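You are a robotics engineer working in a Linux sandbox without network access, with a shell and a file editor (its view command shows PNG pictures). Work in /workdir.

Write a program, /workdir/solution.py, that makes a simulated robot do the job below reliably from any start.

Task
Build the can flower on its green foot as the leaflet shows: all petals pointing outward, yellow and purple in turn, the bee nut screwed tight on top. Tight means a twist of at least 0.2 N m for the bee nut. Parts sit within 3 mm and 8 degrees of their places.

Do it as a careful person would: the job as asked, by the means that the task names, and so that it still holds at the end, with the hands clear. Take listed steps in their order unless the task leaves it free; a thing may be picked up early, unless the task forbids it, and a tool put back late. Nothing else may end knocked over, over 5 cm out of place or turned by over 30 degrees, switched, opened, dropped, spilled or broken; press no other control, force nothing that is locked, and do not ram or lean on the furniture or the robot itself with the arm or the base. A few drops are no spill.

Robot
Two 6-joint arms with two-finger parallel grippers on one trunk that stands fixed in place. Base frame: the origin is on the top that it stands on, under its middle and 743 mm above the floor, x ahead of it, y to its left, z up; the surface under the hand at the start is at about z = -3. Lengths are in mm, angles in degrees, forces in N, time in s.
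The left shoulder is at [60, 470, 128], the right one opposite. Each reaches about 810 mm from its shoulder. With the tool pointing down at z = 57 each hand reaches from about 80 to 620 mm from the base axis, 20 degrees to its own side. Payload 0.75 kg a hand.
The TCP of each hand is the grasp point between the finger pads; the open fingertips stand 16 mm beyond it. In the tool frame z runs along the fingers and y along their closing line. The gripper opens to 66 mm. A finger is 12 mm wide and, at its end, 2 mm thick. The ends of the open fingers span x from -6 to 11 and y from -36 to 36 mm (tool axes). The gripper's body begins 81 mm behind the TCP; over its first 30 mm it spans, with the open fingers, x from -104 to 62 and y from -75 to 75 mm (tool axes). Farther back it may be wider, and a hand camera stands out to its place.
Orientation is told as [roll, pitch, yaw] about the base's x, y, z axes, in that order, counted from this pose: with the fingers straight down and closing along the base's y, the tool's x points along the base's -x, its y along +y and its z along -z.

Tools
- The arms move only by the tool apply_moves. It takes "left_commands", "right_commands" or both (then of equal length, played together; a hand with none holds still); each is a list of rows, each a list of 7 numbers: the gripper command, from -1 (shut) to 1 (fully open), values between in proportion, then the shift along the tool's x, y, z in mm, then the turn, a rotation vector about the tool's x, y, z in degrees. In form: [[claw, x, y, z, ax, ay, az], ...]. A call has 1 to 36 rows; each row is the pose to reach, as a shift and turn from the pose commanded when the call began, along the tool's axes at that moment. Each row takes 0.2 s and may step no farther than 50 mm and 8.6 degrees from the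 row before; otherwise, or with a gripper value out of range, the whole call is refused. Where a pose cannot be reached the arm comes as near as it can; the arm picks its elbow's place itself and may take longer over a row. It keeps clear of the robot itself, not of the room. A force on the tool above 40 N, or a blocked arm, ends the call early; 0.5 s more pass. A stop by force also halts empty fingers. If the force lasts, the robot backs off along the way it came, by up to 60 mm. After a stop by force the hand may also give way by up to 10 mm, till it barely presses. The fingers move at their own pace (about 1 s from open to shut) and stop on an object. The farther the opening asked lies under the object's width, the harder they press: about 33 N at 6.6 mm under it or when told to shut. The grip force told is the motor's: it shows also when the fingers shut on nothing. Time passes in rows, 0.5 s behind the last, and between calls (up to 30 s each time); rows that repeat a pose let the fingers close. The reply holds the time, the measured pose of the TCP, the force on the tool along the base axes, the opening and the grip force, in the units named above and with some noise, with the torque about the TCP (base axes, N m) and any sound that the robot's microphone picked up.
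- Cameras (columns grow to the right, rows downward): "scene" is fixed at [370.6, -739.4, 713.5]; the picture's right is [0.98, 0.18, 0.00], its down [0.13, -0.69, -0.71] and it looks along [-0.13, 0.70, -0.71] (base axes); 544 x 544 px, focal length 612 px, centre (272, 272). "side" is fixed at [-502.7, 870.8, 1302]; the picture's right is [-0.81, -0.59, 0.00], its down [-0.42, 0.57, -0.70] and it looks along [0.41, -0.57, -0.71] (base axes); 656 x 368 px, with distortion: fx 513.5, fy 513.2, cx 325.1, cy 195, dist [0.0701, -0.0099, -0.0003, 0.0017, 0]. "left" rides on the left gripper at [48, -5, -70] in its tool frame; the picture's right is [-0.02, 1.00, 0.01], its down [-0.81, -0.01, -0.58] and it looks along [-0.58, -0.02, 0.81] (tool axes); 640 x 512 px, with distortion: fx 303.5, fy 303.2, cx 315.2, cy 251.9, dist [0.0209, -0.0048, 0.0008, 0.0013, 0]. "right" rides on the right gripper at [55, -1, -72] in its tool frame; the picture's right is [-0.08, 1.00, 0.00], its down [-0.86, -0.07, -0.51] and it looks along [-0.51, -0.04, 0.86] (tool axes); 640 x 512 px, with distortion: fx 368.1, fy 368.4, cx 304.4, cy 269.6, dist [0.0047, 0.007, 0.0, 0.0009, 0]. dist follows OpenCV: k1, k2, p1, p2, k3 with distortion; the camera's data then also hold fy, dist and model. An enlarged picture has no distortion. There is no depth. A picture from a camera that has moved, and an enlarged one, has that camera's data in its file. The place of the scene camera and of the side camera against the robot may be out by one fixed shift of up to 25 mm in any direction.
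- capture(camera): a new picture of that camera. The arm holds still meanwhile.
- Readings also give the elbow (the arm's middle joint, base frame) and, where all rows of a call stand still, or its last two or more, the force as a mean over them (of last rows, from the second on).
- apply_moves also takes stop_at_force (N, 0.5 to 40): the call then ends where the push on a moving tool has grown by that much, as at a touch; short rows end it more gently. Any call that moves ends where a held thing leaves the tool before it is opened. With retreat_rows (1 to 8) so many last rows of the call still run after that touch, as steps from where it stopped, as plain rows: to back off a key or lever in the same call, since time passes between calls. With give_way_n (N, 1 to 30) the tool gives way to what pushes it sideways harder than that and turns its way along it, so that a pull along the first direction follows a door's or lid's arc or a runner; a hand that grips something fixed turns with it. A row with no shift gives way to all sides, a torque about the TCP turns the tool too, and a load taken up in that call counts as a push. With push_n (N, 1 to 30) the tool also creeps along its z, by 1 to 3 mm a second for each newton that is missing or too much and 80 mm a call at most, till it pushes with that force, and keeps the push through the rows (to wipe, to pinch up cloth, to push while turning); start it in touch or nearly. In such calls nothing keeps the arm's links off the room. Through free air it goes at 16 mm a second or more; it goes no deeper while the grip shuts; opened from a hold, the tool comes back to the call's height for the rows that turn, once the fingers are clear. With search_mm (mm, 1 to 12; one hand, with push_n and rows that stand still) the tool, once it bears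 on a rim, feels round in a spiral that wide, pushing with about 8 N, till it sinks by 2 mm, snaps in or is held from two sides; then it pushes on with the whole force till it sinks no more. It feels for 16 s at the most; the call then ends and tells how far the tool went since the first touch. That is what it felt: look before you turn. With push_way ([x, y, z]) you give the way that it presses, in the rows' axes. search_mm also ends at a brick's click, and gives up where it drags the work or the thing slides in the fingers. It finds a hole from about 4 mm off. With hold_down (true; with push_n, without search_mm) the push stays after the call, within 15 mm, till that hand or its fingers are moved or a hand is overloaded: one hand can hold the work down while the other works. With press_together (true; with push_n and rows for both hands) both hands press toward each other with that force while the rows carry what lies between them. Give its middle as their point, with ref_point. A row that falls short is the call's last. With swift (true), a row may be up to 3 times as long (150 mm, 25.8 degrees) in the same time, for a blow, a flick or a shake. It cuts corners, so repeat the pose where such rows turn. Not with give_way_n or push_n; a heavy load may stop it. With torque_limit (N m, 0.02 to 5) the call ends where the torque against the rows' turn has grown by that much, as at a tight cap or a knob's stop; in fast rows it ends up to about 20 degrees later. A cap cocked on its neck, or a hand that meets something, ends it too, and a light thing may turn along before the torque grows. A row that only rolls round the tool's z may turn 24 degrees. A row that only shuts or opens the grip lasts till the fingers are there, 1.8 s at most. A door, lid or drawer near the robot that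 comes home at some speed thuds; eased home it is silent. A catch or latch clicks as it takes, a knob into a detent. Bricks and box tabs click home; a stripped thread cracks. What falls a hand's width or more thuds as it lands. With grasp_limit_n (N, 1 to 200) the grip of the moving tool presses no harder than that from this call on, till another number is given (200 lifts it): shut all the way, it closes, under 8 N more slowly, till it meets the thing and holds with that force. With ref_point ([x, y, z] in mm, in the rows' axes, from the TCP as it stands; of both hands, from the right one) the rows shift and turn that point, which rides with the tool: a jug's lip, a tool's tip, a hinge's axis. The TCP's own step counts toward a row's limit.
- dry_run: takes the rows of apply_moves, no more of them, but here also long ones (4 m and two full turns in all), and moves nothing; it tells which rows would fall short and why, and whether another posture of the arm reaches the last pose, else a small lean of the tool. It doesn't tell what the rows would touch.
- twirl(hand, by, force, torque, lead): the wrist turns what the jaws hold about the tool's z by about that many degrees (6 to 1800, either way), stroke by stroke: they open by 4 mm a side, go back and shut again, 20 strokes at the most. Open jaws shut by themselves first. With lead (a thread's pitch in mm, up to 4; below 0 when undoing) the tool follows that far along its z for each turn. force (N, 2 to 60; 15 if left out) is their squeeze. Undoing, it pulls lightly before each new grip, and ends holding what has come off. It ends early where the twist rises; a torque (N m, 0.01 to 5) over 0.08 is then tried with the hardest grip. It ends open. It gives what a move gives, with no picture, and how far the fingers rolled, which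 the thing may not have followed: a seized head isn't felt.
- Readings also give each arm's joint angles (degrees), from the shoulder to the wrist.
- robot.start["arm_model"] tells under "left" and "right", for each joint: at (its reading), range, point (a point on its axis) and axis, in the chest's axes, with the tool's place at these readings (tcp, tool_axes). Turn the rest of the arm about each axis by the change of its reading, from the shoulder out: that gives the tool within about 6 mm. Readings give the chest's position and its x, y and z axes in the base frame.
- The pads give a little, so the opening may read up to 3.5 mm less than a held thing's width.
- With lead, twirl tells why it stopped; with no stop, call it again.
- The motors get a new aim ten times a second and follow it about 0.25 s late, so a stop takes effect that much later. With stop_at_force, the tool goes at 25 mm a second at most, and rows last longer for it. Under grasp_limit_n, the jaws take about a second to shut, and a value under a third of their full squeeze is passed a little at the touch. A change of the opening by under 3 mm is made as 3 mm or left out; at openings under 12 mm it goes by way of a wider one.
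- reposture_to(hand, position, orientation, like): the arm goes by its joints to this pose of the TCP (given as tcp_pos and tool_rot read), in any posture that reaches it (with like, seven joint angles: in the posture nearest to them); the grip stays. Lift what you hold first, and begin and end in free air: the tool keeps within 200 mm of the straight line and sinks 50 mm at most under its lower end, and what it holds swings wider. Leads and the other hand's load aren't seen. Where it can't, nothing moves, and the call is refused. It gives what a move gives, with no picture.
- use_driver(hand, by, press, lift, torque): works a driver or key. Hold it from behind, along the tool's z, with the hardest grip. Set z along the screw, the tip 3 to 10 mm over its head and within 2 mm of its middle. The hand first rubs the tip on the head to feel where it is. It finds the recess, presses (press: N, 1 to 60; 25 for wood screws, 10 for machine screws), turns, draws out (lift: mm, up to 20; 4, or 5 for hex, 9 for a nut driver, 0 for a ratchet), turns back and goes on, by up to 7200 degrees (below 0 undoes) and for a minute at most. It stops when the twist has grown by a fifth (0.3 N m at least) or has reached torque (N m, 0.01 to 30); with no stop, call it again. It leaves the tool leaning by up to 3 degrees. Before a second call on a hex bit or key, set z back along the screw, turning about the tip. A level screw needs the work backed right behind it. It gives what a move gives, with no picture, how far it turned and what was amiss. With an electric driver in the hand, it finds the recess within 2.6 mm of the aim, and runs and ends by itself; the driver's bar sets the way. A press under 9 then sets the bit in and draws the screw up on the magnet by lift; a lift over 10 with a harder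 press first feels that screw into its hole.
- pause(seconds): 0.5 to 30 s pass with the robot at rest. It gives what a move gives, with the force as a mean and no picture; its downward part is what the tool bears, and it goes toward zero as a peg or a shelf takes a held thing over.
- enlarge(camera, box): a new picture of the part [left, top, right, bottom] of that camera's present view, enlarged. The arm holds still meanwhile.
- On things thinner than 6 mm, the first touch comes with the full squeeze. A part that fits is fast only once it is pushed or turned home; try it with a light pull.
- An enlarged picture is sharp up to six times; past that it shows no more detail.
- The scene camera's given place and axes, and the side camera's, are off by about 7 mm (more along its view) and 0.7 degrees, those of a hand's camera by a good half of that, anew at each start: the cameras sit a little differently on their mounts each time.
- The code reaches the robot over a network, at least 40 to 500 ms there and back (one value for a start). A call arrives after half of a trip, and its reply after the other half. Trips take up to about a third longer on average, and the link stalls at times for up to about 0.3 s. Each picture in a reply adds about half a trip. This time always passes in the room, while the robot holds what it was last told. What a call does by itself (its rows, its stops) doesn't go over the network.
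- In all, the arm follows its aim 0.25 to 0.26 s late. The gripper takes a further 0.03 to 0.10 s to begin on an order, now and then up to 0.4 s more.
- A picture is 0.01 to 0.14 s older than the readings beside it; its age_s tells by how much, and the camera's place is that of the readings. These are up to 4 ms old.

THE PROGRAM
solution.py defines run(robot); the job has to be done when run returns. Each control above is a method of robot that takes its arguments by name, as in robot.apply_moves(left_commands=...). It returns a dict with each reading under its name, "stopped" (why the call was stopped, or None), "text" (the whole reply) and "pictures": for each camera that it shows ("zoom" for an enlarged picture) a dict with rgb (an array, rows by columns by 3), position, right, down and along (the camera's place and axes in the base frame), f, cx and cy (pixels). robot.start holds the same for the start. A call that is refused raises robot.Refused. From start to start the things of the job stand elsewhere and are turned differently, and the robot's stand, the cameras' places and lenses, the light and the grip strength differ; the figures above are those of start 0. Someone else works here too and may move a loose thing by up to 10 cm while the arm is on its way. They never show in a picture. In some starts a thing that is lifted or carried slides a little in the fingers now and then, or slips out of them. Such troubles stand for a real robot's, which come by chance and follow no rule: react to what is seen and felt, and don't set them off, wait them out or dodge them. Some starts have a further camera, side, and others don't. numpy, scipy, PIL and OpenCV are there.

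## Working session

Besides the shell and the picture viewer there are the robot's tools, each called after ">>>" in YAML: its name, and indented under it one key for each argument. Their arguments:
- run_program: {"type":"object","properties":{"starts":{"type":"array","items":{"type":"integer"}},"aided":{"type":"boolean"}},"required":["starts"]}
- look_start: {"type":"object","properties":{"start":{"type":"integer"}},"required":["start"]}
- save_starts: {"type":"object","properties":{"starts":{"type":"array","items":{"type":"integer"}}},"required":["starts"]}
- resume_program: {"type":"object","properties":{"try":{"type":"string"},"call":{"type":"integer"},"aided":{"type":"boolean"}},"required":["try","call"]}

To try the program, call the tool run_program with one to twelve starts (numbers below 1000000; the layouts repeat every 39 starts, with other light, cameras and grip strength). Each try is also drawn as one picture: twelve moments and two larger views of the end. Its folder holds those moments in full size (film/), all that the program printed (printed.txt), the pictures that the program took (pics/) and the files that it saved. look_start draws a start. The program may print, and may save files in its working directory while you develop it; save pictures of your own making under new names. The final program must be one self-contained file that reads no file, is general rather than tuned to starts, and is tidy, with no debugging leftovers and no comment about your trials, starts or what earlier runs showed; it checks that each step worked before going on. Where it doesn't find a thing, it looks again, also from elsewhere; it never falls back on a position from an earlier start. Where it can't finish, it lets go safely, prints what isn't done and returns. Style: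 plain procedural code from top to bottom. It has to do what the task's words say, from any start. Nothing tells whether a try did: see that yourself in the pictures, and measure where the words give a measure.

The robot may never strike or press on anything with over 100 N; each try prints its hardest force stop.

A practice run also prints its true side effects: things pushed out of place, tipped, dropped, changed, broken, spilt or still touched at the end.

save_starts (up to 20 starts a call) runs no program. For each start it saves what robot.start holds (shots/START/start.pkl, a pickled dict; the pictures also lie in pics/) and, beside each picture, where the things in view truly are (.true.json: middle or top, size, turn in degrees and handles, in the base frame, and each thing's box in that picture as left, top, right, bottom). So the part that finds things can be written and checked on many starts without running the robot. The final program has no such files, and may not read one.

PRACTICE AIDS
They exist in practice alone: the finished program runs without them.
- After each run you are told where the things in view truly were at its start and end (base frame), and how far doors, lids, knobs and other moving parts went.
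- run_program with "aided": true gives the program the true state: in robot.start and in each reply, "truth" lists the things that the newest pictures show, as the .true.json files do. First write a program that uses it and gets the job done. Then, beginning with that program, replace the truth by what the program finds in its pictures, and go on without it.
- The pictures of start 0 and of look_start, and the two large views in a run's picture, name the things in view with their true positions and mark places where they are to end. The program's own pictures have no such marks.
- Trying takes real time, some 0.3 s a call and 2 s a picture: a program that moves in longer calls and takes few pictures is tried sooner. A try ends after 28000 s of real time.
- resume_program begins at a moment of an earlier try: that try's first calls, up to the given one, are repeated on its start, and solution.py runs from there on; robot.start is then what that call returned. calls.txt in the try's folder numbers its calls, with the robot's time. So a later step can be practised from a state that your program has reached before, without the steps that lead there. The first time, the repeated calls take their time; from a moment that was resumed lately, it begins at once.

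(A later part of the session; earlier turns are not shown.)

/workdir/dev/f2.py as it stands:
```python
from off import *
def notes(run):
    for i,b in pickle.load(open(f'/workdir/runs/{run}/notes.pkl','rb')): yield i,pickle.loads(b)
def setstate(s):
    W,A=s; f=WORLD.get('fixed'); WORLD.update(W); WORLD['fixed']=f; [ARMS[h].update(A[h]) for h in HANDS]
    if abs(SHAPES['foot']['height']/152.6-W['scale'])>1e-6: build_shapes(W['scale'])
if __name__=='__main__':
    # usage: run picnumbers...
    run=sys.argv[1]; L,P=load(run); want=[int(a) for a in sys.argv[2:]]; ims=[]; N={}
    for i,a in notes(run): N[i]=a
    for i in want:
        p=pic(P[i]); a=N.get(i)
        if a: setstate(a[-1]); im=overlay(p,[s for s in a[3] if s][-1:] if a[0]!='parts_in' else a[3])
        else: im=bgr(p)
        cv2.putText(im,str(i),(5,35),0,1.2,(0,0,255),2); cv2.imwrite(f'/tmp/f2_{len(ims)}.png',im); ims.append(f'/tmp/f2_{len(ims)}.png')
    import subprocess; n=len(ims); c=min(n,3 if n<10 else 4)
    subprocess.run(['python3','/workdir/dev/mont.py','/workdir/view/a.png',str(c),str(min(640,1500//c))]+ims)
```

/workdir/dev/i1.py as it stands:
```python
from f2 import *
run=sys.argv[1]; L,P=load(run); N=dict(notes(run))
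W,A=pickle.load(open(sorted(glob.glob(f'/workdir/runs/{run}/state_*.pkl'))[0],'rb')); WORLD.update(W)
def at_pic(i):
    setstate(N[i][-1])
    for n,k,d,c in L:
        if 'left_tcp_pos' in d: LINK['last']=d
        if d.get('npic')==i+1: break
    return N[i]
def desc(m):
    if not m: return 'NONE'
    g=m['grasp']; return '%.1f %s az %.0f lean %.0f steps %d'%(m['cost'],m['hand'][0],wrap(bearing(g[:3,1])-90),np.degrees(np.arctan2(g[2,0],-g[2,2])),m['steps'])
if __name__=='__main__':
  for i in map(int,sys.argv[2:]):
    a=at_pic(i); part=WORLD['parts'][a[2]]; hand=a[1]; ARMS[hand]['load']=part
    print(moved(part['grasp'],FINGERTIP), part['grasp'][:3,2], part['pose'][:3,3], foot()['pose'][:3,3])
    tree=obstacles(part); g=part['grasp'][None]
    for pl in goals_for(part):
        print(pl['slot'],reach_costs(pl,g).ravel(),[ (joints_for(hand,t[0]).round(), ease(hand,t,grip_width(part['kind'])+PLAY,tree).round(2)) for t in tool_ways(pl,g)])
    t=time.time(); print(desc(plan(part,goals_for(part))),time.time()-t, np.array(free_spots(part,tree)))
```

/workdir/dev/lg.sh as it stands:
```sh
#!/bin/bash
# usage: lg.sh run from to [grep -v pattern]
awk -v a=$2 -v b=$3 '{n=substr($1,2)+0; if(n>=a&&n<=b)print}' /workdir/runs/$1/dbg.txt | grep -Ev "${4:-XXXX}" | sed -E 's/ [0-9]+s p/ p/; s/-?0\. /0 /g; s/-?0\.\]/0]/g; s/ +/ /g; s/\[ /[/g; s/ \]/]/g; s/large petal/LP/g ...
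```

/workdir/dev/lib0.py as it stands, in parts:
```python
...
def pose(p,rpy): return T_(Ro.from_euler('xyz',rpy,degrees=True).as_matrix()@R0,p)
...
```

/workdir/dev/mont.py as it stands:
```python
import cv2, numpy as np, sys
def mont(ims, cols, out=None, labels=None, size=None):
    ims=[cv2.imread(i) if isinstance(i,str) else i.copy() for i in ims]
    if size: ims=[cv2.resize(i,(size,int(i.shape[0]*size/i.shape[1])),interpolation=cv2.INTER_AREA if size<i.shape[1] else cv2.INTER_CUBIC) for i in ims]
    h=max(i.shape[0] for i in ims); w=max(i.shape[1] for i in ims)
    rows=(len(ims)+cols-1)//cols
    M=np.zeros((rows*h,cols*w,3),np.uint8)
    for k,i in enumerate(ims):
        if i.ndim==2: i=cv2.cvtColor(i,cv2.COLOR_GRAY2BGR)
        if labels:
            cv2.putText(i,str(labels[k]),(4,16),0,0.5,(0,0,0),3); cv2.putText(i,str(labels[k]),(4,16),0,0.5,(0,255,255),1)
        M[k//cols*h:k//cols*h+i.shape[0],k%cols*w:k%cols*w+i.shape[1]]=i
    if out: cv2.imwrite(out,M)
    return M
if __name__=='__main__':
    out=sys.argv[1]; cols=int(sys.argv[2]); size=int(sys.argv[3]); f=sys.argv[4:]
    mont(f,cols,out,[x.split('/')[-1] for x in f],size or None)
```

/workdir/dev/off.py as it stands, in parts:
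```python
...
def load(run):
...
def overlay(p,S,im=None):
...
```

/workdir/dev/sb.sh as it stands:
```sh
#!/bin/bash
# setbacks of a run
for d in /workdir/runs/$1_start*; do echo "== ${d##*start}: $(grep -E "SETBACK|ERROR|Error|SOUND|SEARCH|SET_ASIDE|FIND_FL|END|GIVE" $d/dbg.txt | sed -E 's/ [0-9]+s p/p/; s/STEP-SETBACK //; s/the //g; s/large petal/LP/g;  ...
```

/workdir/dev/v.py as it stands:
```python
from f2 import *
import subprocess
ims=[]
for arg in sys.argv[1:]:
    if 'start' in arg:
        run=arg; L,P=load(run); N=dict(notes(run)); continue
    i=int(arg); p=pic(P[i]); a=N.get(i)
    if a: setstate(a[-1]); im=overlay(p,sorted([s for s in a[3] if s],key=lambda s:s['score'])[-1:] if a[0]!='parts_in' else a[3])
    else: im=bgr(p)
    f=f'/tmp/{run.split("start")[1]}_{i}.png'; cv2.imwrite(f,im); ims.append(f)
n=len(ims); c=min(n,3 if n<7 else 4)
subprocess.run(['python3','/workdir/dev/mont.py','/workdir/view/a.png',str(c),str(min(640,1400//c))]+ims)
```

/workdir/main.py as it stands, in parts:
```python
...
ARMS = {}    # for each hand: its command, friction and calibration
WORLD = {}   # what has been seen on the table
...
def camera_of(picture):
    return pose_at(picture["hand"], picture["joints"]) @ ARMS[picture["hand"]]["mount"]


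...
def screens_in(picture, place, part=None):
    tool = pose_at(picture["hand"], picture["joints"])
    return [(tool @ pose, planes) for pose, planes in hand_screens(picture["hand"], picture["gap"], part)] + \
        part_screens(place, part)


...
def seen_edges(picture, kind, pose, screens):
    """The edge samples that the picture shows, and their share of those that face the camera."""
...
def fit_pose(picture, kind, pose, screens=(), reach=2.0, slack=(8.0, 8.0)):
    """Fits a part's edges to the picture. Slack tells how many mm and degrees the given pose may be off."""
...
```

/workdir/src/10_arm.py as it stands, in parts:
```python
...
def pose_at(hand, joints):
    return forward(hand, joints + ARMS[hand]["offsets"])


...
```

>>> run_program:
  starts: [2,7,8,9,10,11,12,13]

```text
start 2: the program ran to its end; ended at 1374 s after 924 calls; force stops 0; side effects: none; picture: runs/038_start2/film.png
truly, at the start (base frame, mm): flower foot middle [290.0, 106.0, 71.0], turned -97.0 degrees; long stem bead middle [244.0, 237.0, 9.0], turned 161.0 degrees; pair of leaves middle [148.0, 63.0, 4.0], turned 73.0 degrees; long stem bead middle [95.0, -81.0, 9.0], turned 13.0 degrees; large slotted disc middle [448.0, 211.0, 9.0], turned 76.0 degrees; spacer bead middle [70.0, 59.0, 5.0], turned 8.0 degrees; small slotted disc middle [332.0, -87.0, 9.0], turned -86.0 degrees; domed bead middle [366.0, -7.0, 4.0], turned 169.0 degrees; large petal middle [398.0, 122.0, 0.0], turned -79.0 degrees; large petal middle [499.0, -232.0, 0.0], turned -90.0 degrees; large petal middle [206.0, -176.0, 0.0], turned 156.0 degrees; large petal middle [162.0, -281.0, 0.0], turned -128.0 degrees; large petal middle [328.0, -245.0, 0.0], turned -102.0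 degrees; large petal middle [401.0, -76.0, 12.0], turned 103.0 degrees; small petal middle [397.0, 436.0, 9.0], turned 78.0 degrees; small petal middle [196.0, 253.0, 9.0], turned 113.0 degrees
truly, at the end (base frame, mm): flower foot middle [293.0, 110.0, 71.0], turned -115.0 degrees; long stem bead middle [293.0, 110.0, 26.0], turned 153.0 degrees; pair of leaves middle [293.0, 110.0, 42.0], turned 42.0 degrees; long stem bead middle [293.0, 110.0, 58.0], turned 29.0 degrees; large slotted disc middle [293.0, 110.0, 79.0], turned 101.0 degrees; spacer bead middle [293.0, 110.0, 96.0], turned -11.0 degrees; small slotted disc middle [293.0, 110.0, 113.0], turned -45.0 degrees; domed bead middle [293.0, 110.0, 129.0], turned 141.0 degrees; large petal middle [336.0, 149.0, 82.0], turned 43.0 degrees; large petal middle [249.0, 71.0, 82.0], turned -138.0 degrees; large petal middle [304.0, 52.0, 82.0], turned -79.0 degrees; large petal middle [281.0, 168.0, 82.0], turned 101.0 degrees; large petal middle [237.0, 129.0, 82.0], turned 162.0 degrees; large petal middle [348.0, 91.0, 82.0], turned -19.0 degrees; small petal middle [281.0, 67.0, 114.0], turned -105.0 degrees; small petal middle [336.0, 122.0, 114.0], turned 16.0 degrees
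The flower is built; the wrist read 0.42 N m at the nut.
{'calls': 924, 'pics': 328} 2153 154

start 7: the program ran to its end; ended at 1483 s after 1115 calls; force stops 0; side effects: none; picture: runs/038_start7/film.png
truly, at the start (base frame, mm): flower foot middle [319.0, -37.0, 73.0], turned -111.0 degrees; long stem bead middle [227.0, -4.0, 9.0], turned -7.0 degrees; pair of leaves middle [435.0, -184.0, 4.0], turned 43.0 degrees; long stem bead middle [371.0, -285.0, 9.0], turned 18.0 degrees; large slotted disc middle [310.0, -150.0, 9.0], turned 118.0 degrees; spacer bead middle [449.0, 17.0, 5.0], turned 179.0 degrees; small slotted disc middle [172.0, 167.0, 9.0], turned -87.0 degrees; domed bead middle [407.0, 9.0, 4.0], turned 3.0 degrees; large petal middle [528.0, -302.0, 0.0], turned -58.0 degrees; large petal middle [126.0, -185.0, 0.0], turned -16.0 degrees; large petal middle [167.0, -270.0, 0.0], turned -156.0 degrees; large petal middle [395.0, -290.0, 17.0], turned -101.0 degrees; large petal middle [328.0, -374.0, 0.0], turned -69.0 degrees; large petal middle [436.0, 87.0, 0.0], turned 155.0 degrees; small petal middle [209.0, -72.0, 8.0], turned 132.0 degrees; small petal middle [334.0, 80.0, 8.0], turned -112.0 degrees
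truly, at the end (base frame, mm): flower foot middle [319.0, -38.0, 73.0], turned -111.0 degrees; long stem bead middle [319.0, -38.0, 26.0], turned -34.0 degrees; pair of leaves middle [319.0, -38.0, 43.0], turned 2.0 degrees; long stem bead middle [319.0, -38.0, 60.0], turned -13.0 degrees; large slotted disc middle [319.0, -38.0, 81.0], turned 122.0 degrees; spacer bead middle [319.0, -38.0, 99.0], turned -103.0 degrees; small slotted disc middle [319.0, -38.0, 116.0], turned -27.0 degrees; domed bead middle [319.0, -38.0, 133.0], turned -10.0 degrees; large petal middle [349.0, 16.0, 84.0], turned 62.0 degrees; large petal middle [291.0, -92.0, 84.0], turned -117.0 degrees; large petal middle [381.0, -36.0, 84.0], turned 2.0 degrees; large petal middle [258.0, -40.0, 84.0], turned -178.0 degrees; large petal middle [287.0, 14.0, 84.0], turned 122.0 degrees; small petal middle [277.0, -17.0, 117.0], turned 156.0 degrees; small petal middle [358.0, -12.0, 117.0], turned 33.0 degrees; small petal middle [360.0, -59.0, 117.0], turned -27.0 degrees
Not done: bee, tightening the nut.
{'calls': 1115, 'pics': 380} 2114 223

start 8: the program ran to its end; ended at 1196 s after 965 calls; force stops 1, the hardest at 40 N; side effects: none; picture: runs/038_start8/film.png
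truly, at the start (base frame, mm): flower foot middle [330.0, 31.0, 72.0], turned -102.0 degrees; long stem bead middle [208.0, 81.0, 9.0], turned 70.0 degrees; pair of leaves middle [249.0, -8.0, 4.0], turned 101.0 degrees; long stem bead middle [349.0, 124.0, 9.0], turned -10.0 degrees; large slotted disc middle [475.0, 312.0, 9.0], turned -102.0 degrees; spacer bead middle [189.0, -25.0, 5.0], turned -178.0 degrees; small slotted disc middle [317.0, -124.0, 9.0], turned 118.0 degrees; domed bead middle [385.0, -282.0, 4.0], turned -84.0 degrees; large petal middle [73.0, -291.0, 0.0], turned 160.0 degrees; large petal middle [201.0, -308.0, 0.0], turned 129.0 degrees; large petal middle [196.0, -185.0, 0.0], turned 11.0 degrees; large petal middle [538.0, -248.0, 0.0], turned -5.0 degrees; large petal middle [18.0, -92.0, 0.0], turned -145.0 degrees; large petal middle [96.0, -156.0, 0.0], turned 178.0 degrees; small petal middle [203.0, 301.0, 9.0], turned 65.0 degrees; small petal middle [326.0, 224.0, 16.0], turned -77.0 degrees
truly, at the end (base frame, mm): flower foot middle [325.0, 29.0, 72.0], turned 175.0 degrees; long stem bead middle [325.0, 29.0, 59.0], turned 34.0 degrees; pair of leaves middle [325.0, 29.0, 43.0], turned -80.0 degrees; long stem bead middle [325.0, 29.0, 26.0], turned -74.0 degrees; large slotted disc middle [325.0, 29.0, 80.0], turned 164.0 degrees; spacer bead middle [325.0, 29.0, 98.0], turned 90.0 degrees; small slotted disc middle [325.0, 29.0, 115.0], turned 76.0 degrees; domed bead middle [325.0, 29.0, 131.0], turned 10.0 degrees; large petal middle [281.0, -13.0, 83.0], turned -136.0 degrees; large petal middle [267.0, 46.0, 83.0], turned 163.0 degrees; large petal middle [382.0, 12.0, 83.0], turned -16.0 degrees; large petal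 middle [368.0, 70.0, 83.0], turned 44.0 degrees; large petal middle [311.0, 87.0, 83.0], turned 103.0 degrees; large petal middle [339.0, -29.0, 83.0], turned -76.0 degrees; small petal middle [292.0, 61.0, 116.0], turned 136.0 degrees; small petal middle [313.0, -16.0, 116.0], turned -104.0 degrees
The flower is built; the wrist read 0.5 N m at the nut.
{'calls': 965, 'pics': 334} 2146 168

start 9: the program ran to its end; ended at 1195 s after 958 calls; force stops 0; side effects: none; picture: runs/038_start9/film.png
truly, at the start (base frame, mm): flower foot middle [349.0, -6.0, 70.0], turned -112.0 degrees; long stem bead middle [255.0, 209.0, 8.0], turned -163.0 degrees; pair of leaves middle [348.0, 204.0, 3.0], turned -11.0 degrees; long stem bead middle [173.0, 271.0, 8.0], turned 89.0 degrees; large slotted disc middle [371.0, -145.0, 8.0], turned -13.0 degrees; spacer bead middle [90.0, 15.0, 4.0], turned -43.0 degrees; small slotted disc middle [283.0, 116.0, 8.0], turned -176.0 degrees; domed bead middle [392.0, 113.0, 3.0], turned -60.0 degrees; large petal middle [168.0, -305.0, 0.0], turned 18.0 degrees; large petal middle [170.0, -158.0, 0.0], turned -33.0 degrees; large petal middle [267.0, -167.0, 0.0], turned 53.0 degrees; large petal middle [377.0, -329.0, 0.0], turned 158.0 degrees; large petal middle [155.0, -80.0, 0.0], turned -21.0 degrees; large petal middle [489.0, -273.0, 0.0], turned -17.0 degrees; small petal middle [380.0, 274.0, 9.0], turned -147.0 degrees; small petal middle [120.0, 210.0, 8.0], turned 149.0 degrees
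truly, at the end (base frame, mm): flower foot middle [333.0, -34.0, 70.0], turned -125.0 degrees; long stem bead middle [333.0, -34.0, 25.0], turned -95.0 degrees; pair of leaves middle [332.0, -34.0, 41.0], turned -122.0 degrees; long stem bead middle [333.0, -34.0, 57.0], turned 151.0 degrees; large slotted disc middle [333.0, -34.0, 78.0], turned 1.0 degrees; spacer bead middle [332.0, -34.0, 95.0], turned 56.0 degrees; small slotted disc middle [333.0, -34.0, 112.0], turned 87.0 degrees; domed bead middle [333.0, -34.0, 128.0], turned -49.0 degrees; large petal middle [391.0, -33.0, 81.0], turned 1.0 degrees; large petal middle [360.0, 17.0, 81.0], turned 61.0 degrees; large petal middle [304.0, -85.0, 81.0], turned -119.0 degrees; large petal middle [363.0, -84.0, 81.0], turned -59.0 degrees; large petal middle [302.0, 16.0, 81.0], turned 122.0 degrees; large petal middle [274.0, -35.0, 80.0], turned -178.0 degrees; small petal middle [370.0, -58.0, 112.0], turned -33.0 degrees; small petal middle [295.0, -10.0, 112.0], turned 148.0 degrees
The flower is built; the wrist read 0.52 N m at the nut.
{'calls': 958, 'pics': 343} 2128 157

start 10: the program ran to its end; ended at 1249 s after 971 calls; force stops 0; side effects: none; picture: runs/038_start10/film.png
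truly, at the start (base frame, mm): flower foot middle [302.0, -41.0, 75.0], turned -109.0 degrees; long stem bead middle [411.0, -204.0, 10.0], turned 50.0 degrees; pair of leaves middle [376.0, 77.0, 5.0], turned 176.0 degrees; long stem bead middle [225.0, -222.0, 10.0], turned -32.0 degrees; large slotted disc middle [284.0, 280.0, 10.0], turned -100.0 degrees; spacer bead middle [409.0, -29.0, 6.0], turned 103.0 degrees; small slotted disc middle [341.0, -214.0, 10.0], turned -14.0 degrees; domed bead middle [146.0, -244.0, 5.0], turned -103.0 degrees; large petal middle [226.0, -307.0, 19.0], turned -94.0 degrees; large petal middle [375.0, -362.0, 1.0], turned -138.0 degrees; large petal middle [30.0, -160.0, 1.0], turned 156.0 degrees; large petal middle [132.0, -63.0, 1.0], turned 79.0 degrees; large petal middle [183.0, -97.0, 1.0], turned -94.0 degrees; large petal middle [559.0, -385.0, 1.0], turned -74.0 degrees; small petal middle [450.0, -109.0, 10.0], turned -138.0 degrees; small petal middle [468.0, 49.0, 10.0], turned -52.0 degrees
truly, at the end (base frame, mm): flower foot middle [301.0, -38.0, 75.0], turned -119.0 degrees; long stem bead middle [301.0, -38.0, 28.0], turned -44.0 degrees; pair of leaves middle [301.0, -38.0, 45.0], turned -117.0 degrees; long stem bead middle [301.0, -38.0, 62.0], turned -77.0 degrees; large slotted disc middle [301.0, -38.0, 84.0], turned -57.0 degrees; spacer bead middle [301.0, -38.0, 101.0], turned 89.0 degrees; small slotted disc middle [301.0, -38.0, 119.0], turned 89.0 degrees; domed bead middle [301.0, -38.0, 136.0], turned -135.0 degrees; large petal middle [267.0, 13.0, 86.0], turned 123.0 degrees; large petal middle [328.0, 17.0, 86.0], turned 65.0 degrees; large petal middle [273.0, -93.0, 86.0], turned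 -116.0 degrees; large petal middle [335.0, -90.0, 86.0], turned -56.0 degrees; large petal middle [362.0, -35.0, 86.0], turned 3.0 degrees; large petal middle [239.0, -42.0, 86.0], turned -176.0 degrees; small petal middle [300.0, -85.0, 120.0], turned -91.0 degrees; small petal middle [301.0, 9.0, 120.0], turned 89.0 degrees
The flower is built; the wrist read 0.44 N m at the nut.
{'calls': 971, 'pics': 338} 2122 168

start 11: the program ran to its end; ended at 1380 s after 1051 calls; force stops 0; side effects: none; picture: runs/038_start11/film.png
truly, at the start (base frame, mm): flower foot middle [289.0, 24.0, 70.0], turned -4.0 degrees; long stem bead middle [393.0, -186.0, 6.0], turned -117.0 degrees; pair of leaves middle [413.0, -38.0, 1.0], turned -53.0 degrees; long stem bead middle [214.0, -161.0, 6.0], turned 31.0 degrees; large slotted disc middle [301.0, -191.0, 6.0], turned -105.0 degrees; spacer bead middle [134.0, -150.0, 2.0], turned -32.0 degrees; small slotted disc middle [368.0, 345.0, 6.0], turned 137.0 degrees; domed bead middle [145.0, 184.0, 1.0], turned -29.0 degrees; large petal middle [211.0, -340.0, 4.0], turned 107.0 degrees; large petal middle [133.0, -87.0, -3.0], turned 147.0 degrees; large petal middle [36.0, -160.0, -3.0], turned 109.0 degrees; large petal middle [386.0, -365.0, 14.0], turned -107.0 degrees; large petal middle [436.0, -224.0, -3.0], turned 107.0 degrees; large petal middle [509.0, -375.0, -3.0], turned -151.0 degrees; small petal middle [390.0, 114.0, 5.0], turned 159.0 degrees; small petal middle [457.0, 86.0, 5.0], turned -63.0 degrees
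truly, at the end (base frame, mm): flower foot middle [290.0, 24.0, 70.0], turned -6.0 degrees; long stem bead middle [290.0, 24.0, 56.0], turned -45.0 degrees; pair of leaves middle [290.0, 24.0, 40.0], turned -152.0 degrees; long stem bead middle [290.0, 24.0, 23.0], turned -162.0 degrees; large slotted disc middle [290.0, 24.0, 78.0], turned 148.0 degrees; spacer bead middle [290.0, 24.0, 96.0], turned -147.0 degrees; small slotted disc middle [290.0, 24.0, 113.0], turned 54.0 degrees; domed bead middle [290.0, 24.0, 130.0], turned -32.0 degrees; large petal middle [342.0, -8.0, 81.0], turned -32.0 degrees; large petal middle [344.0, 52.0, 81.0], turned 27.0 degrees; large petal middle [236.0, -4.0, 81.0], turned -152.0 degrees; large petal middle [287.0, -37.0, 81.0], turned -93.0 degrees; large petal middle [293.0, 85.0, 81.0], turned 88.0 degrees; large petal middle [239.0, 57.0, 81.0], turned 148.0 degrees; small petal middle [271.0, 66.0, 114.0], turned 114.0 degrees; small petal middle [244.0, 28.0, 114.0], turned 177.0 degrees
The flower is built; the wrist read 0.42 N m at the nut.
{'calls': 1051, 'pics': 353} 2108 218

start 12: the program ran to its end; ended at 594 s after 505 calls; force stops 0; side effects: none; picture: runs/038_start12/film.png
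truly, at the start (base frame, mm): flower foot middle [303.0, 162.0, 71.0], turned 144.0 degrees; long stem bead middle [229.0, 268.0, 10.0], turned -135.0 degrees; pair of leaves middle [398.0, 223.0, 5.0], turned 88.0 degrees; long stem bead middle [488.0, -162.0, 10.0], turned -99.0 degrees; large slotted disc middle [121.0, -149.0, 10.0], turned 0.0 degrees; spacer bead middle [365.0, 309.0, 6.0], turned -74.0 degrees; small slotted disc middle [320.0, 261.0, 10.0], turned 18.0 degrees; domed bead middle [425.0, -113.0, 5.0], turned -135.0 degrees; large petal middle [224.0, 12.0, 1.0], turned 40.0 degrees; large petal middle [317.0, 4.0, 1.0], turned -126.0 degrees; large petal middle [284.0, -98.0, 18.0], turned -84.0 degrees; large petal middle [89.0, 57.0, 1.0], turned 179.0 degrees; large petal middle [408.0, 31.0, 1.0], turned 11.0 degrees; large petal middle [361.0, -144.0, 1.0], turned 171.0 degrees; small petal middle [73.0, 145.0, 9.0], turned -131.0 degrees; small petal middle [84.0, 308.0, 9.0], turned -99.0 degrees
truly, at the end (base frame, mm): flower foot middle [303.0, 162.0, 71.0], turned 144.0 degrees; long stem bead middle [304.0, 162.0, 27.0], turned -123.0 degrees; pair of leaves middle [303.0, 162.0, 43.0], turned -1.0 degrees; long stem bead middle [303.0, 161.0, 59.0], turned -34.0 degrees; large slotted disc middle [303.0, 162.0, 79.0], turned -68.0 degrees; spacer bead middle [365.0, 309.0, 6.0], turned -74.0 degrees; small slotted disc middle [208.0, 303.0, 10.0], turned 0.0 degrees; domed bead middle [496.0, -114.0, 5.0], turned -132.0 degrees; large petal middle [189.0, 58.0, 13.0], turned 176.0 degrees; large petal middle [410.0, 26.0, 1.0], turned 61.0 degrees; large petal middle [149.0, -30.0, 13.0], turned 10.0 degrees; large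 petal middle [89.0, 57.0, 1.0], turned 179.0 degrees; large petal middle [281.0, 216.0, 82.0], turned 112.0 degrees; large petal middle [260.0, 176.0, 104.0], turned 154.0 degrees; small petal middle [73.0, 145.0, 9.0], turned -131.0 degrees; small petal middle [84.0, 308.0, 9.0], turned -99.0 degrees
Not done: large petal, large petal, large petal, large petal, spacer, small disc, small petal, small petal, small petal, small petal, small petal, small petal, dome, bee, tightening the nut.
{'calls': 505, 'pics': 248} 907 95

start 13: the program ran to its end; ended at 1094 s after 892 calls; force stops 0; side effects: none; picture: runs/038_start13/film.png
truly, at the start (base frame, mm): flower foot middle [328.0, -21.0, 68.0], turned -95.0 degrees; long stem bead middle [209.0, 33.0, 5.0], turned -71.0 degrees; pair of leaves middle [469.0, 15.0, 0.0], turned -76.0 degrees; long stem bead middle [292.0, -345.0, 5.0], turned 32.0 degrees; large slotted disc middle [385.0, 111.0, 5.0], turned 0.0 degrees; spacer bead middle [143.0, 20.0, 1.0], turned -2.0 degrees; small slotted disc middle [192.0, -58.0, 5.0], turned -158.0 degrees; domed bead middle [459.0, -104.0, 0.0], turned -133.0 degrees; large petal middle [176.0, -262.0, -4.0], turned 20.0 degrees; large petal middle [182.0, -171.0, -4.0], turned -145.0 degrees; large petal middle [350.0, -109.0, -4.0], turned 82.0 degrees; large petal middle [621.0, -264.0, -4.0], turned 12.0 degrees; large petal middle [406.0, -316.0, -4.0], turned 99.0 degrees; large petal middle [486.0, -172.0, -4.0], turned -146.0 degrees; small petal middle [160.0, 302.0, 5.0], turned 113.0 degrees; small petal middle [253.0, 358.0, 5.0], turned -140.0 degrees
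truly, at the end (base frame, mm): flower foot middle [328.0, -21.0, 68.0], turned -95.0 degrees; long stem bead middle [328.0, -21.0, 22.0], turned -103.0 degrees; pair of leaves middle [328.0, -21.0, 39.0], turned -120.0 degrees; long stem bead middle [328.0, -21.0, 55.0], turned 125.0 degrees; large slotted disc middle [328.0, -21.0, 76.0], turned 1.0 degrees; spacer bead middle [328.0, -21.0, 93.0], turned 2.0 degrees; small slotted disc middle [328.0, -21.0, 111.0], turned -84.0 degrees; domed bead middle [459.0, -104.0, 0.0], turned -133.0 degrees; large petal middle [389.0, -21.0, 79.0], turned 1.0 degrees; large petal middle [356.0, 31.0, 79.0], turned 64.0 degrees; large petal middle [298.0, 30.0, 79.0], turned 120.0 degrees; large petal middle [268.0, -23.0, 79.0], turned -178.0 degrees; large petal middle [299.0, -74.0, 79.0], turned -119.0 degrees; large petal middle [358.0, -73.0, 79.0], turned -61.0 degrees; small petal middle [160.0, 302.0, 5.0], turned 113.0 degrees; small petal middle [258.0, 338.0, -3.0], turned -1.0 degrees
Not done: small petal, small petal, small petal, small petal, small petal, dome, bee, tightening the nut.
{'calls': 892, 'pics': 354} 1500 165
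```

```bash
cd /workdir; dev/sb.sh 038 30; grep -h "  tip" runs/038_*/dbg.txt | sed -E 's/.*tip //; s/ +/ /g; s/ ?-?0\. ?\]/]/' | tr '\n' ' '
```

```text
== 10: [204p151] SET_ASIDE right [225p154] SET_ASIDE right [404p197] LP has slid in fingers [545p240] small disc has slid in fingers [629p255] SP is not held well [631p255] SP has slipped [644p266] SEARCH SP True calls 13 [971p337] END [] 0 [0.44] 
== 11: [211p154] SET_ASIDE right [229p157] SET_ASIDE left [322p174] large disc did not go in [384p186] LP is not held well [386p186] LP has slipped [394p192] SEARCH LP True calls 8 [428p197] LP is not held well [430p197] LP has slipped [438p203] SEARCH LP True calls 8 [466p208] LP did not go in [919p329] no room to turn nut [919p329] no room to turn nut [919p329] no room to turn nut [919p329] no room to turn nut [926p330] SET_ASIDE right [937p332] no room to turn nut [937p332] no room to turn nut [937p332] no room to turn nut [1051p352] END [] 0 [0.42] 
== 12: [232p181] SET_ASIDE left [392p218] LP did not go in [401p221] LP did not go in [410p224] LP did not go in [415p227] way is out of reach [421p228] SET_ASIDE left [446p233] LP did not go in [455p236] LP did not go in [459p238] flower has been moved [477p241] LP did not go in [483p242] SET_ASIDE left [498p246] LP has slid in fingers [501p247] stopped in row 4 (left hand): held thing left tool; commande [503p247] LP has slipped [505p247] END ['LP'] 14 [0.0] 
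== 13: [223p170] SET_ASIDE right [238p172] SP is not held well [244p173] SET_ASIDE left [477p220] LP did not go in [656p275] SEARCH SP True calls 15 [686p280] SP is not held well [694p284] SP is not seen in hand [702p288] SP is not seen in hand [710p292] SP is not seen in hand [716p295] SP is not seen in hand [723p296] SET_ASIDE left [764p307] SP is not held well [772p311] SP is not seen in hand [780p315] SP is not seen in hand [788p319] SP is not seen in hand [794p322] SP is not seen in hand [802p323] SET_ASIDE left [815p325] SP is not held well [821p328] SP is not seen in hand [829p332] SP is not seen in hand [835p335] SP is not seen in hand [843p339] SP is not seen in hand [851p340] SET_ASIDE left [863p342] SP is not held well [869p345] SP is not seen in hand [877p349] SP is not seen in hand [883p352] SP is not seen in hand [890p353] SET_ASIDE left [892p353] END ['SP'] 7 [0.0] 
== 2: [207p153] SET_ASIDE left [228p156] SET_ASIDE left [252p161] leaves did not go in [265p164] leaves did not go in [908p320] flower has been moved [924p327] END [] 0 [0.42] 
== 7: [198p148] SP is not held well [200p148] SP has slipped [219p151] SET_ASIDE left [239p154] SET_ASIDE left [587p243] SEARCH SP True calls 6 [671p258] SP did not go in [705p265] SP is not held well [711p268] SP is not seen in hand [717p271] SP is not seen in hand [723p274] SP is not seen in hand [729p277] SP is not seen in hand [732p278] SET_ASIDE left stopped in row 3 (left hand): held thing left [732p278] stopped in row 3 (left hand): held thing left tool; commande [734p278] SP has slipped [740p282] SEARCH SP True calls 6 [994p333] dome did not go in [1007p336] dome did not go in [1013p339] dome has slid in fingers [1035p344] stopped in row 5 (left hand): held thing left tool; command [1037p344] bee has slipped [1065p366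] SEARCH bee True calls 28 [1104p372] bee is not where it was [1113p379] SEARCH bee True calls 9 [1113p379] no way to get a bee [1113p379] no way to get a bee [1113p379] no way to get a bee [1113p379] no way to get a bee [1113p379] no way to get a bee [1113p379] no way to get a bee [1113p379] no way to get a bee 
== 8: [213p159] SET_ASIDE left [408p203] LP did not go in [419p206] LP did not go in [576p253] small disc did not go in [911p323] stopped in row 2 (left hand): force on tool passed its limit [949p326] flower has been moved [965p333] END [] 0 [0.5] 
== 9: [217p150] SET_ASIDE left [223p153] leaves is not where it was [232p160] SEARCH leaves True calls 9 [346p189] LP has slid in fingers [609p262] SP did not go in [648p272] SP did not go in [743p296] SP did not go in [797p312] dome did not go in [809p315] dome did not go in [942p335] flower has been moved [958p342] END [] 0 [0.52] 
0.98/1.00 [-0. 0.1] 0.98/1.00 [ 0.1 -0.1] 0.94/1.00 [-0.6 -0.3] 0.94/1.00 [-0.1 0.1] 0.90/1.00 [-0.2 0.1] 0.96/1.00 [0. 0.1] 1.00/1.00 [-0.6 -0.9] 0.98/1.00 [ 0. -0.4] 0.98/1.00 [-0.2 -0.4] 1.00/1.00 [-0.2 -0.3] 0.94/1.00 [ 0.1 -0.2] 0.85/1.00 [ 0.2 -0.1] 0.96/1.00 [-0.2 0.3] 1.00/1.00 [-0.7 -0.1] 1.00/1.00 [ 0.2 -0.3] 0.98/1.00 [-0. -0.8] 0.98/1.00 [ 0.5 -0.6] 1.00/1.00 [-0. -0.3] 1.00/1.00 [-0.4 -0.6] 0.98/1.00 [-0.2 -0.4] 0.98/1.00 [1.7 2.] 0.98/1.00 [-0.6 0.3] 0.98/1.00 [-0.4 0.2] 0.94/1.00 [-0.1 -0.9] 0.92/1.00 [-0.2 1.3] 0.86/1.00 [0.1 0.1] 0.94/1.00 [0.1 0.8] 0.98/1.00 [0.9 0.7] 0.96/1.00 [ 0.3 -0.] 0.92/1.00 [0.2 1.5] 0.94/1.00 [-0.6 0.4] 0.96/1.00 [-0.8 0.1] 0.92/1.00 [-0.4 -0.3] 0.98/1.00 [-0.2 0.2] 1.00/1.00 [-0.3 0.4] 0.96/1.00 [0.4 0.5] 0.96/1.00 [0.4 0.9] 1.00/1.00 [-0.1 0.7] 0.92/1.00 [-0.2 -0.1] 0.88/1.00 [-0.3 1.] 0.86/1.00 [-0.1 -0.1] 0.98/1.00 [ 2.3 -0.9] 0.94/1.00 [-0.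 0.2] 1.00/1.00 [-0. 0.2] 1.00/1.00 [ 0.1 -1.1] 0.98/1.00 [-0.4 0.1] 0.96/1.00 [ 0.1 -0.7] 1.00/1.00 [ 0.5 -0.3] 1.00/1.00 [-0.2 -0.1] 1.00/1.00 [-0.4 -0.1] 0.96/1.00 [1.4 0.2] 1.00/1.00 [-0.2 0.6] 0.98/1.00 [0. 0.2] 0.88/1.00 [-0.1 1.4] 0.73/0.90 [0.4 1.4] 0.96/1.00 [-0.4 -0.1] 1.00/1.00 [-0.1 -0.3] 1.00/1.00 [ 0. -0.5] 0.98/1.00 [-0. 0.2] 0.96/1.00 [-0.5 -0.] 0.98/1.00 [0. 0.4] 1.00/1.00 [-0.2 -0.1] 0.98/1.00 [ 0. -0.6] 0.98/1.00 [ 0. -1.5] 1.00/1.00 [-0. -0.8] 1.00/1.00 [ 0.2 -0.3] 0.98/1.00 [-0.6 -0.2] 
```

```bash
cd /workdir && dev/lg.sh 038_start13 656 694 'settle|dip'; dev/lg.sh 038_start13 723 764 'settle|dip'; echo; dev/lg.sh 038_start7 690 711 'settle|dip'; cd dev; export OMP_NUM_THREADS=1; python3 v.py 038_start13 279 280 307 038_start7 264 265 268
```

```text
[656 p275] parts_in [119. 155. 2.] 15 [(SP, teal, 0.61)] 0.3
[656 p275] SEARCH SP T calls 15
[656 p275] MOVE SP teal loose [327. 284. 8.] tilt 141 15.7 l az -90 lean 126 steps 2 
[658 p276] look_at SP T [0.77/1.00] [-0.3 1.9 -4.8] [0 0.6 -0.5]
[665 p277] in_hand T [1.00/0.44] gap 6.8 [0.2 -0.3 -0.1] [-1.4 0.4 -0.8]
[665 p277] MOVE SP teal held [327. 286. 3.] tilt 141 13.6 l az -88 lean 126 steps 2 
[667 p278] in_hand T [0.98/0.44] gap 6.8 [0 0 -0.2] [0.1 0 0.3]
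[672 p278] MOVE SP teal loose [392. 319. 0] tilt 90 12.8 l az -75 lean 65 steps 1 2
[674 p279] look_at SP T [0.86/1.00] [1.3 -0.5 -0.9] [0.8 -1.9 0.6]
[686 p280] in_hand False [None, None, None] gap 10.2 [0 0 0] [0 0 0]
[686 p280] STEP-SETBACK the SP is not held well
[686 p280] MOVE SP teal held [393. 319. -1.] tilt 90 0.0 l az -75 lean 66 steps 1 2
[688 p281] look_at small disc T [0.96/0.94] [0.1 -0.9 -0.5] [0.4 0 -0.1]
[690 p282] in_hand False [None, None, None] gap 10.2 [0 0 0] [0 0 0]
[692 p283] in_hand False [None, None, None] gap 10.2 [0 0 0] [0 0 0]
[694 p284] in_hand False [None, None, None] gap 10.2 [0 0 0] [0 0 0]
[694 p284] STEP-SETBACK the SP is not seen in the hand
[694 p284] MOVE SP teal held [393. 319. -1.] tilt 90 2.5 l az -75 lean 66 steps 1 1
[723 p296] SET_ASIDE left None calls 7
[723 p296] MOVE SP teal loose [115. 178. 4.] tilt 26 0.7 l az 0 lean -16 steps 1 4
[725 p297] look_at SP False [None, None, None] [0 0 0] [0 0 0]
[727 p298] look_at SP T [None, None, 0.74/1.00] [0.5 -13.1 -3.9] [84.1 -20.6 44.2]
[727 p298] MOVE SP teal loose [116. 165. 0] tilt 90 11.6 l az -105 lean -54 steps 1 4
[729 p299] look_at SP T [0.81/1.00] [-0.3 1.1 -0.5] [-0.1 0 0.1]
[737 p300] in_hand T [1.00/0.21] gap 10.2 [-0.2 -0.4 -0.3] [0.6 -0.5 0.5]
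[737 p300] MOVE SP teal held [115. 166. -1.] tilt 90 0.0 l az -104 lean -53 steps 1 4
[739 p301] look_at small disc T [0.95/0.84] [-1. -0.8 0.4] [0.1 0.1 0.1]
[741 p302] in_hand T [1.00/0.21] gap 10.2 [0 0 0.2] [0.1 -0.3 0.3]
[742 p303] past 0.95/0.86 [-0.3 0.2 -0.3]
[750 p303] push [0 1. 0] [-1.8, 1.7, 3.8]
[751 p304] in_hand T [1.00/0.14] gap 10.2 [0 -0.3 0.4] [-0.9 -0.2 -0.2]
[755 p305] look_at SP T [0.82/0.84] [0.2 1.8 0.5] [0.3 0.5 -0.7]
[755 p305] MOVE SP teal loose [204. 123. 3.] tilt 1 0.0 l az 0 lean -0 steps 1 0
[757 p306] look_at SP T [0.82/1.00] [-0.5 0.6 -0.9] [-0.4 0.6 0.3]
[764 p307] in_hand False [None, None, None] gap 10.3 [0 0 0] [0 0 0]
[764 p307] STEP-SETBACK the SP is not held well
[764 p307] MOVE SP teal held [203. 124. 3.] tilt 0 0.0 l az 0 lean -0 steps 1 0

[705 p265] in_hand False [None, None, None] gap 9.6 [0 0 0] [0 0 0]
[705 p265] STEP-SETBACK the SP is not held well
[705 p265] MOVE SP teal held [525. 285. 5.] tilt 0 0.3 l az 30 lean 16 steps 1 5
[707 p266] look_at small disc T [0.95/0.81] [-1.9 1.3 -2.1] [-1.1 0.2 -3.6]
[709 p267] in_hand False [None, None, None] gap 9.6 [0 0 0] [0 0 0]
[711 p268] in_hand False [None, None, None] gap 9.1 [0 0 0] [0 0 0]
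[711 p268] STEP-SETBACK the SP is not seen in the hand
[711 p268] MOVE SP teal held [525. 285. 5.] tilt 0 2.8 l az 30 lean 16 steps 1 5
```

View /workdir/view/a.png

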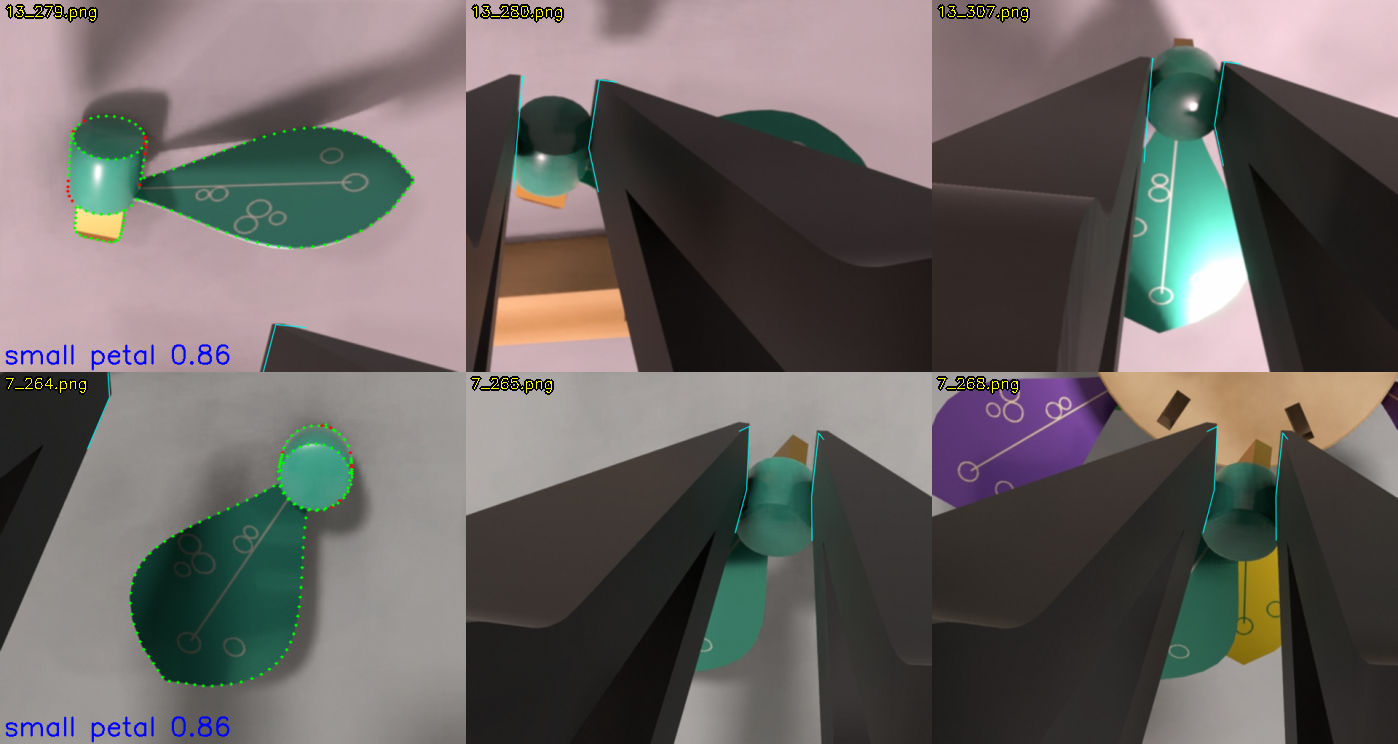

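```bash
cd /workdir/dev && cat > i8.py <<'EOF'
from i1 import *
ims=[]
for i in map(int,sys.argv[2:]):
    a=at_pic(i); hand=a[1]; part=WORLD['parts'][a[2]]; ARMS[hand]['load']=part; p=pic(P[i]); pose=pose_at(hand,p['joints'])@inv(part['grasp'])
    sc=screens_in(p,pose[:3,3],part)
    print(i,p['gap'],len(sc),[len(seen_edges(p,part['kind'],pose,s)[0]) for s in (sc,sc[:4],[])],[(round(s['score'],2),round(s['shown'],2)) for r in (.5,2.5,5) for s in [fit_pose(p,part['kind'],pose,sc,r,(2.,4.))]])
    s=dict(kind=part['kind'],local=inv(camera_of(p))@pose,score=0); f=f'/tmp/{i}.png'; cv2.imwrite(f,overlay(p,[s])); ims.append(f)
import subprocess; subprocess.run(['python3','/workdir/dev/mont.py','/workdir/view/a.png','3','460']+ims)
EOF
export OMP_NUM_THREADS=1; python3 i8.py 038_start13 280 307 325 342 300 172;  python3 - <<'EOF'
import pickle,glob
for s in (13,7,12,2):
    W,A=pickle.load(open(sorted(glob.glob(f'/workdir/runs/038_start{s}/state_*.pkl'))[0],'rb'))
    print(s,[(h,a['mount'][:3,3].round(1),round(a['finger_score'],2)) for h,a in A.items()])
EOF
```

```text
280 10.2 6 [0, 0, 139] [(0.0, 0.0), (0.0, 0.0), (0.0, 0.0)]
13 [('left', array([ 42.1, -12. , -68.5]), np.float64(0.94)), ('right', array([ 48.2,  11.4, -71.3]), np.float64(1.0))]
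7 [('left', array([ 48.2,   3. , -67.3]), np.float64(0.75)), ('right', array([ 53.3,  -7. , -69.6]), np.float64(1.0))]
12 [('left', array([ 38.4,  -8.8, -64.6]), np.float64(0.88)), ('right', array([ 48.3,  -5.4, -66.6]), np.float64(1.0))]
2 [('left', array([ 50.8,  -6.4, -72. ]), np.float64(1.0)), ('right', array([ 53.5,   6.5, -70.9]), np.float64(0.71))]Traceback (most recent call last):
  File "/workdir/dev/i8.py", line 7, in <module>
    s=dict(kind=part['kind'],local=inv(camera_of(p))@pose,score=0); f=f'/tmp/{i}.png'; cv2.imwrite(f,overlay(p,[s])); ims.append(f)
                                                                                                     ~~~~~~~^^^^^^^
  File "/workdir/dev/off.py", line 31, in overlay
    E,_=seen_edges(p,s['kind'],camera_of(p)@s['local'],screens_in(p,np.full(3,9999.),ARMS[p['hand']]['load'] if ARMS[p['hand']]['load'] and ARMS[p['hand']]['load']['kind']==s['kind'] else None)); uv,n=drawn_edges(p,s['local'],E); d,f=nearest_edges(p,uv,n,2.5)
                                                                                                                                                                                                                                          ~~~~~~~~~~~~~^^^^^^^^^^^^
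  File "/workdir/main.py", line 889, in nearest_edges
    offsets, strength = contrasts(picture, spots, normals, reach)
                        ~~~~~~~~~^^^^^^^^^^^^^^^^^^^^^^^^^^^^^^^^
  File "/workdir/main.py", line 880, in contrasts
    left, middle, right = (cv2.remap(picture["rgb"], np.float32(grid + side * normals[:, None, ::-1] * [-1.5, 1.5]),
    ^^^^^^^^^^^^^^^^^^^
  File "/workdir/main.py", line 880, in <genexpr>
    left, middle, right = (cv2.remap(picture["rgb"], np.float32(grid + side * normals[:, None, ::-1] * [-1.5, 1.5]),
                           ~~~~~~~~~^^^^^^^^^^^^^^^^^^^^^^^^^^^^^^^^^^^^^^^^^^^^^^^^^^^^^^^^^^^^^^^^^^^^^^^^^^^^^^^^
                                     None, cv2.INTER_LINEAR, borderMode=cv2.BORDER_REPLICATE) for side in (-1, 0, 1))
                                     ^^^^^^^^^^^^^^^^^^^^^^^^^^^^^^^^^^^^^^^^^^^^^^^^^^^^^^^^
cv2.error: OpenCV(4.12.0) /io/opencv/modules/imgproc/src/imgwarp.cpp:1703: error: (-215:Assertion failed) !_map1.empty() in function 'remap'
```

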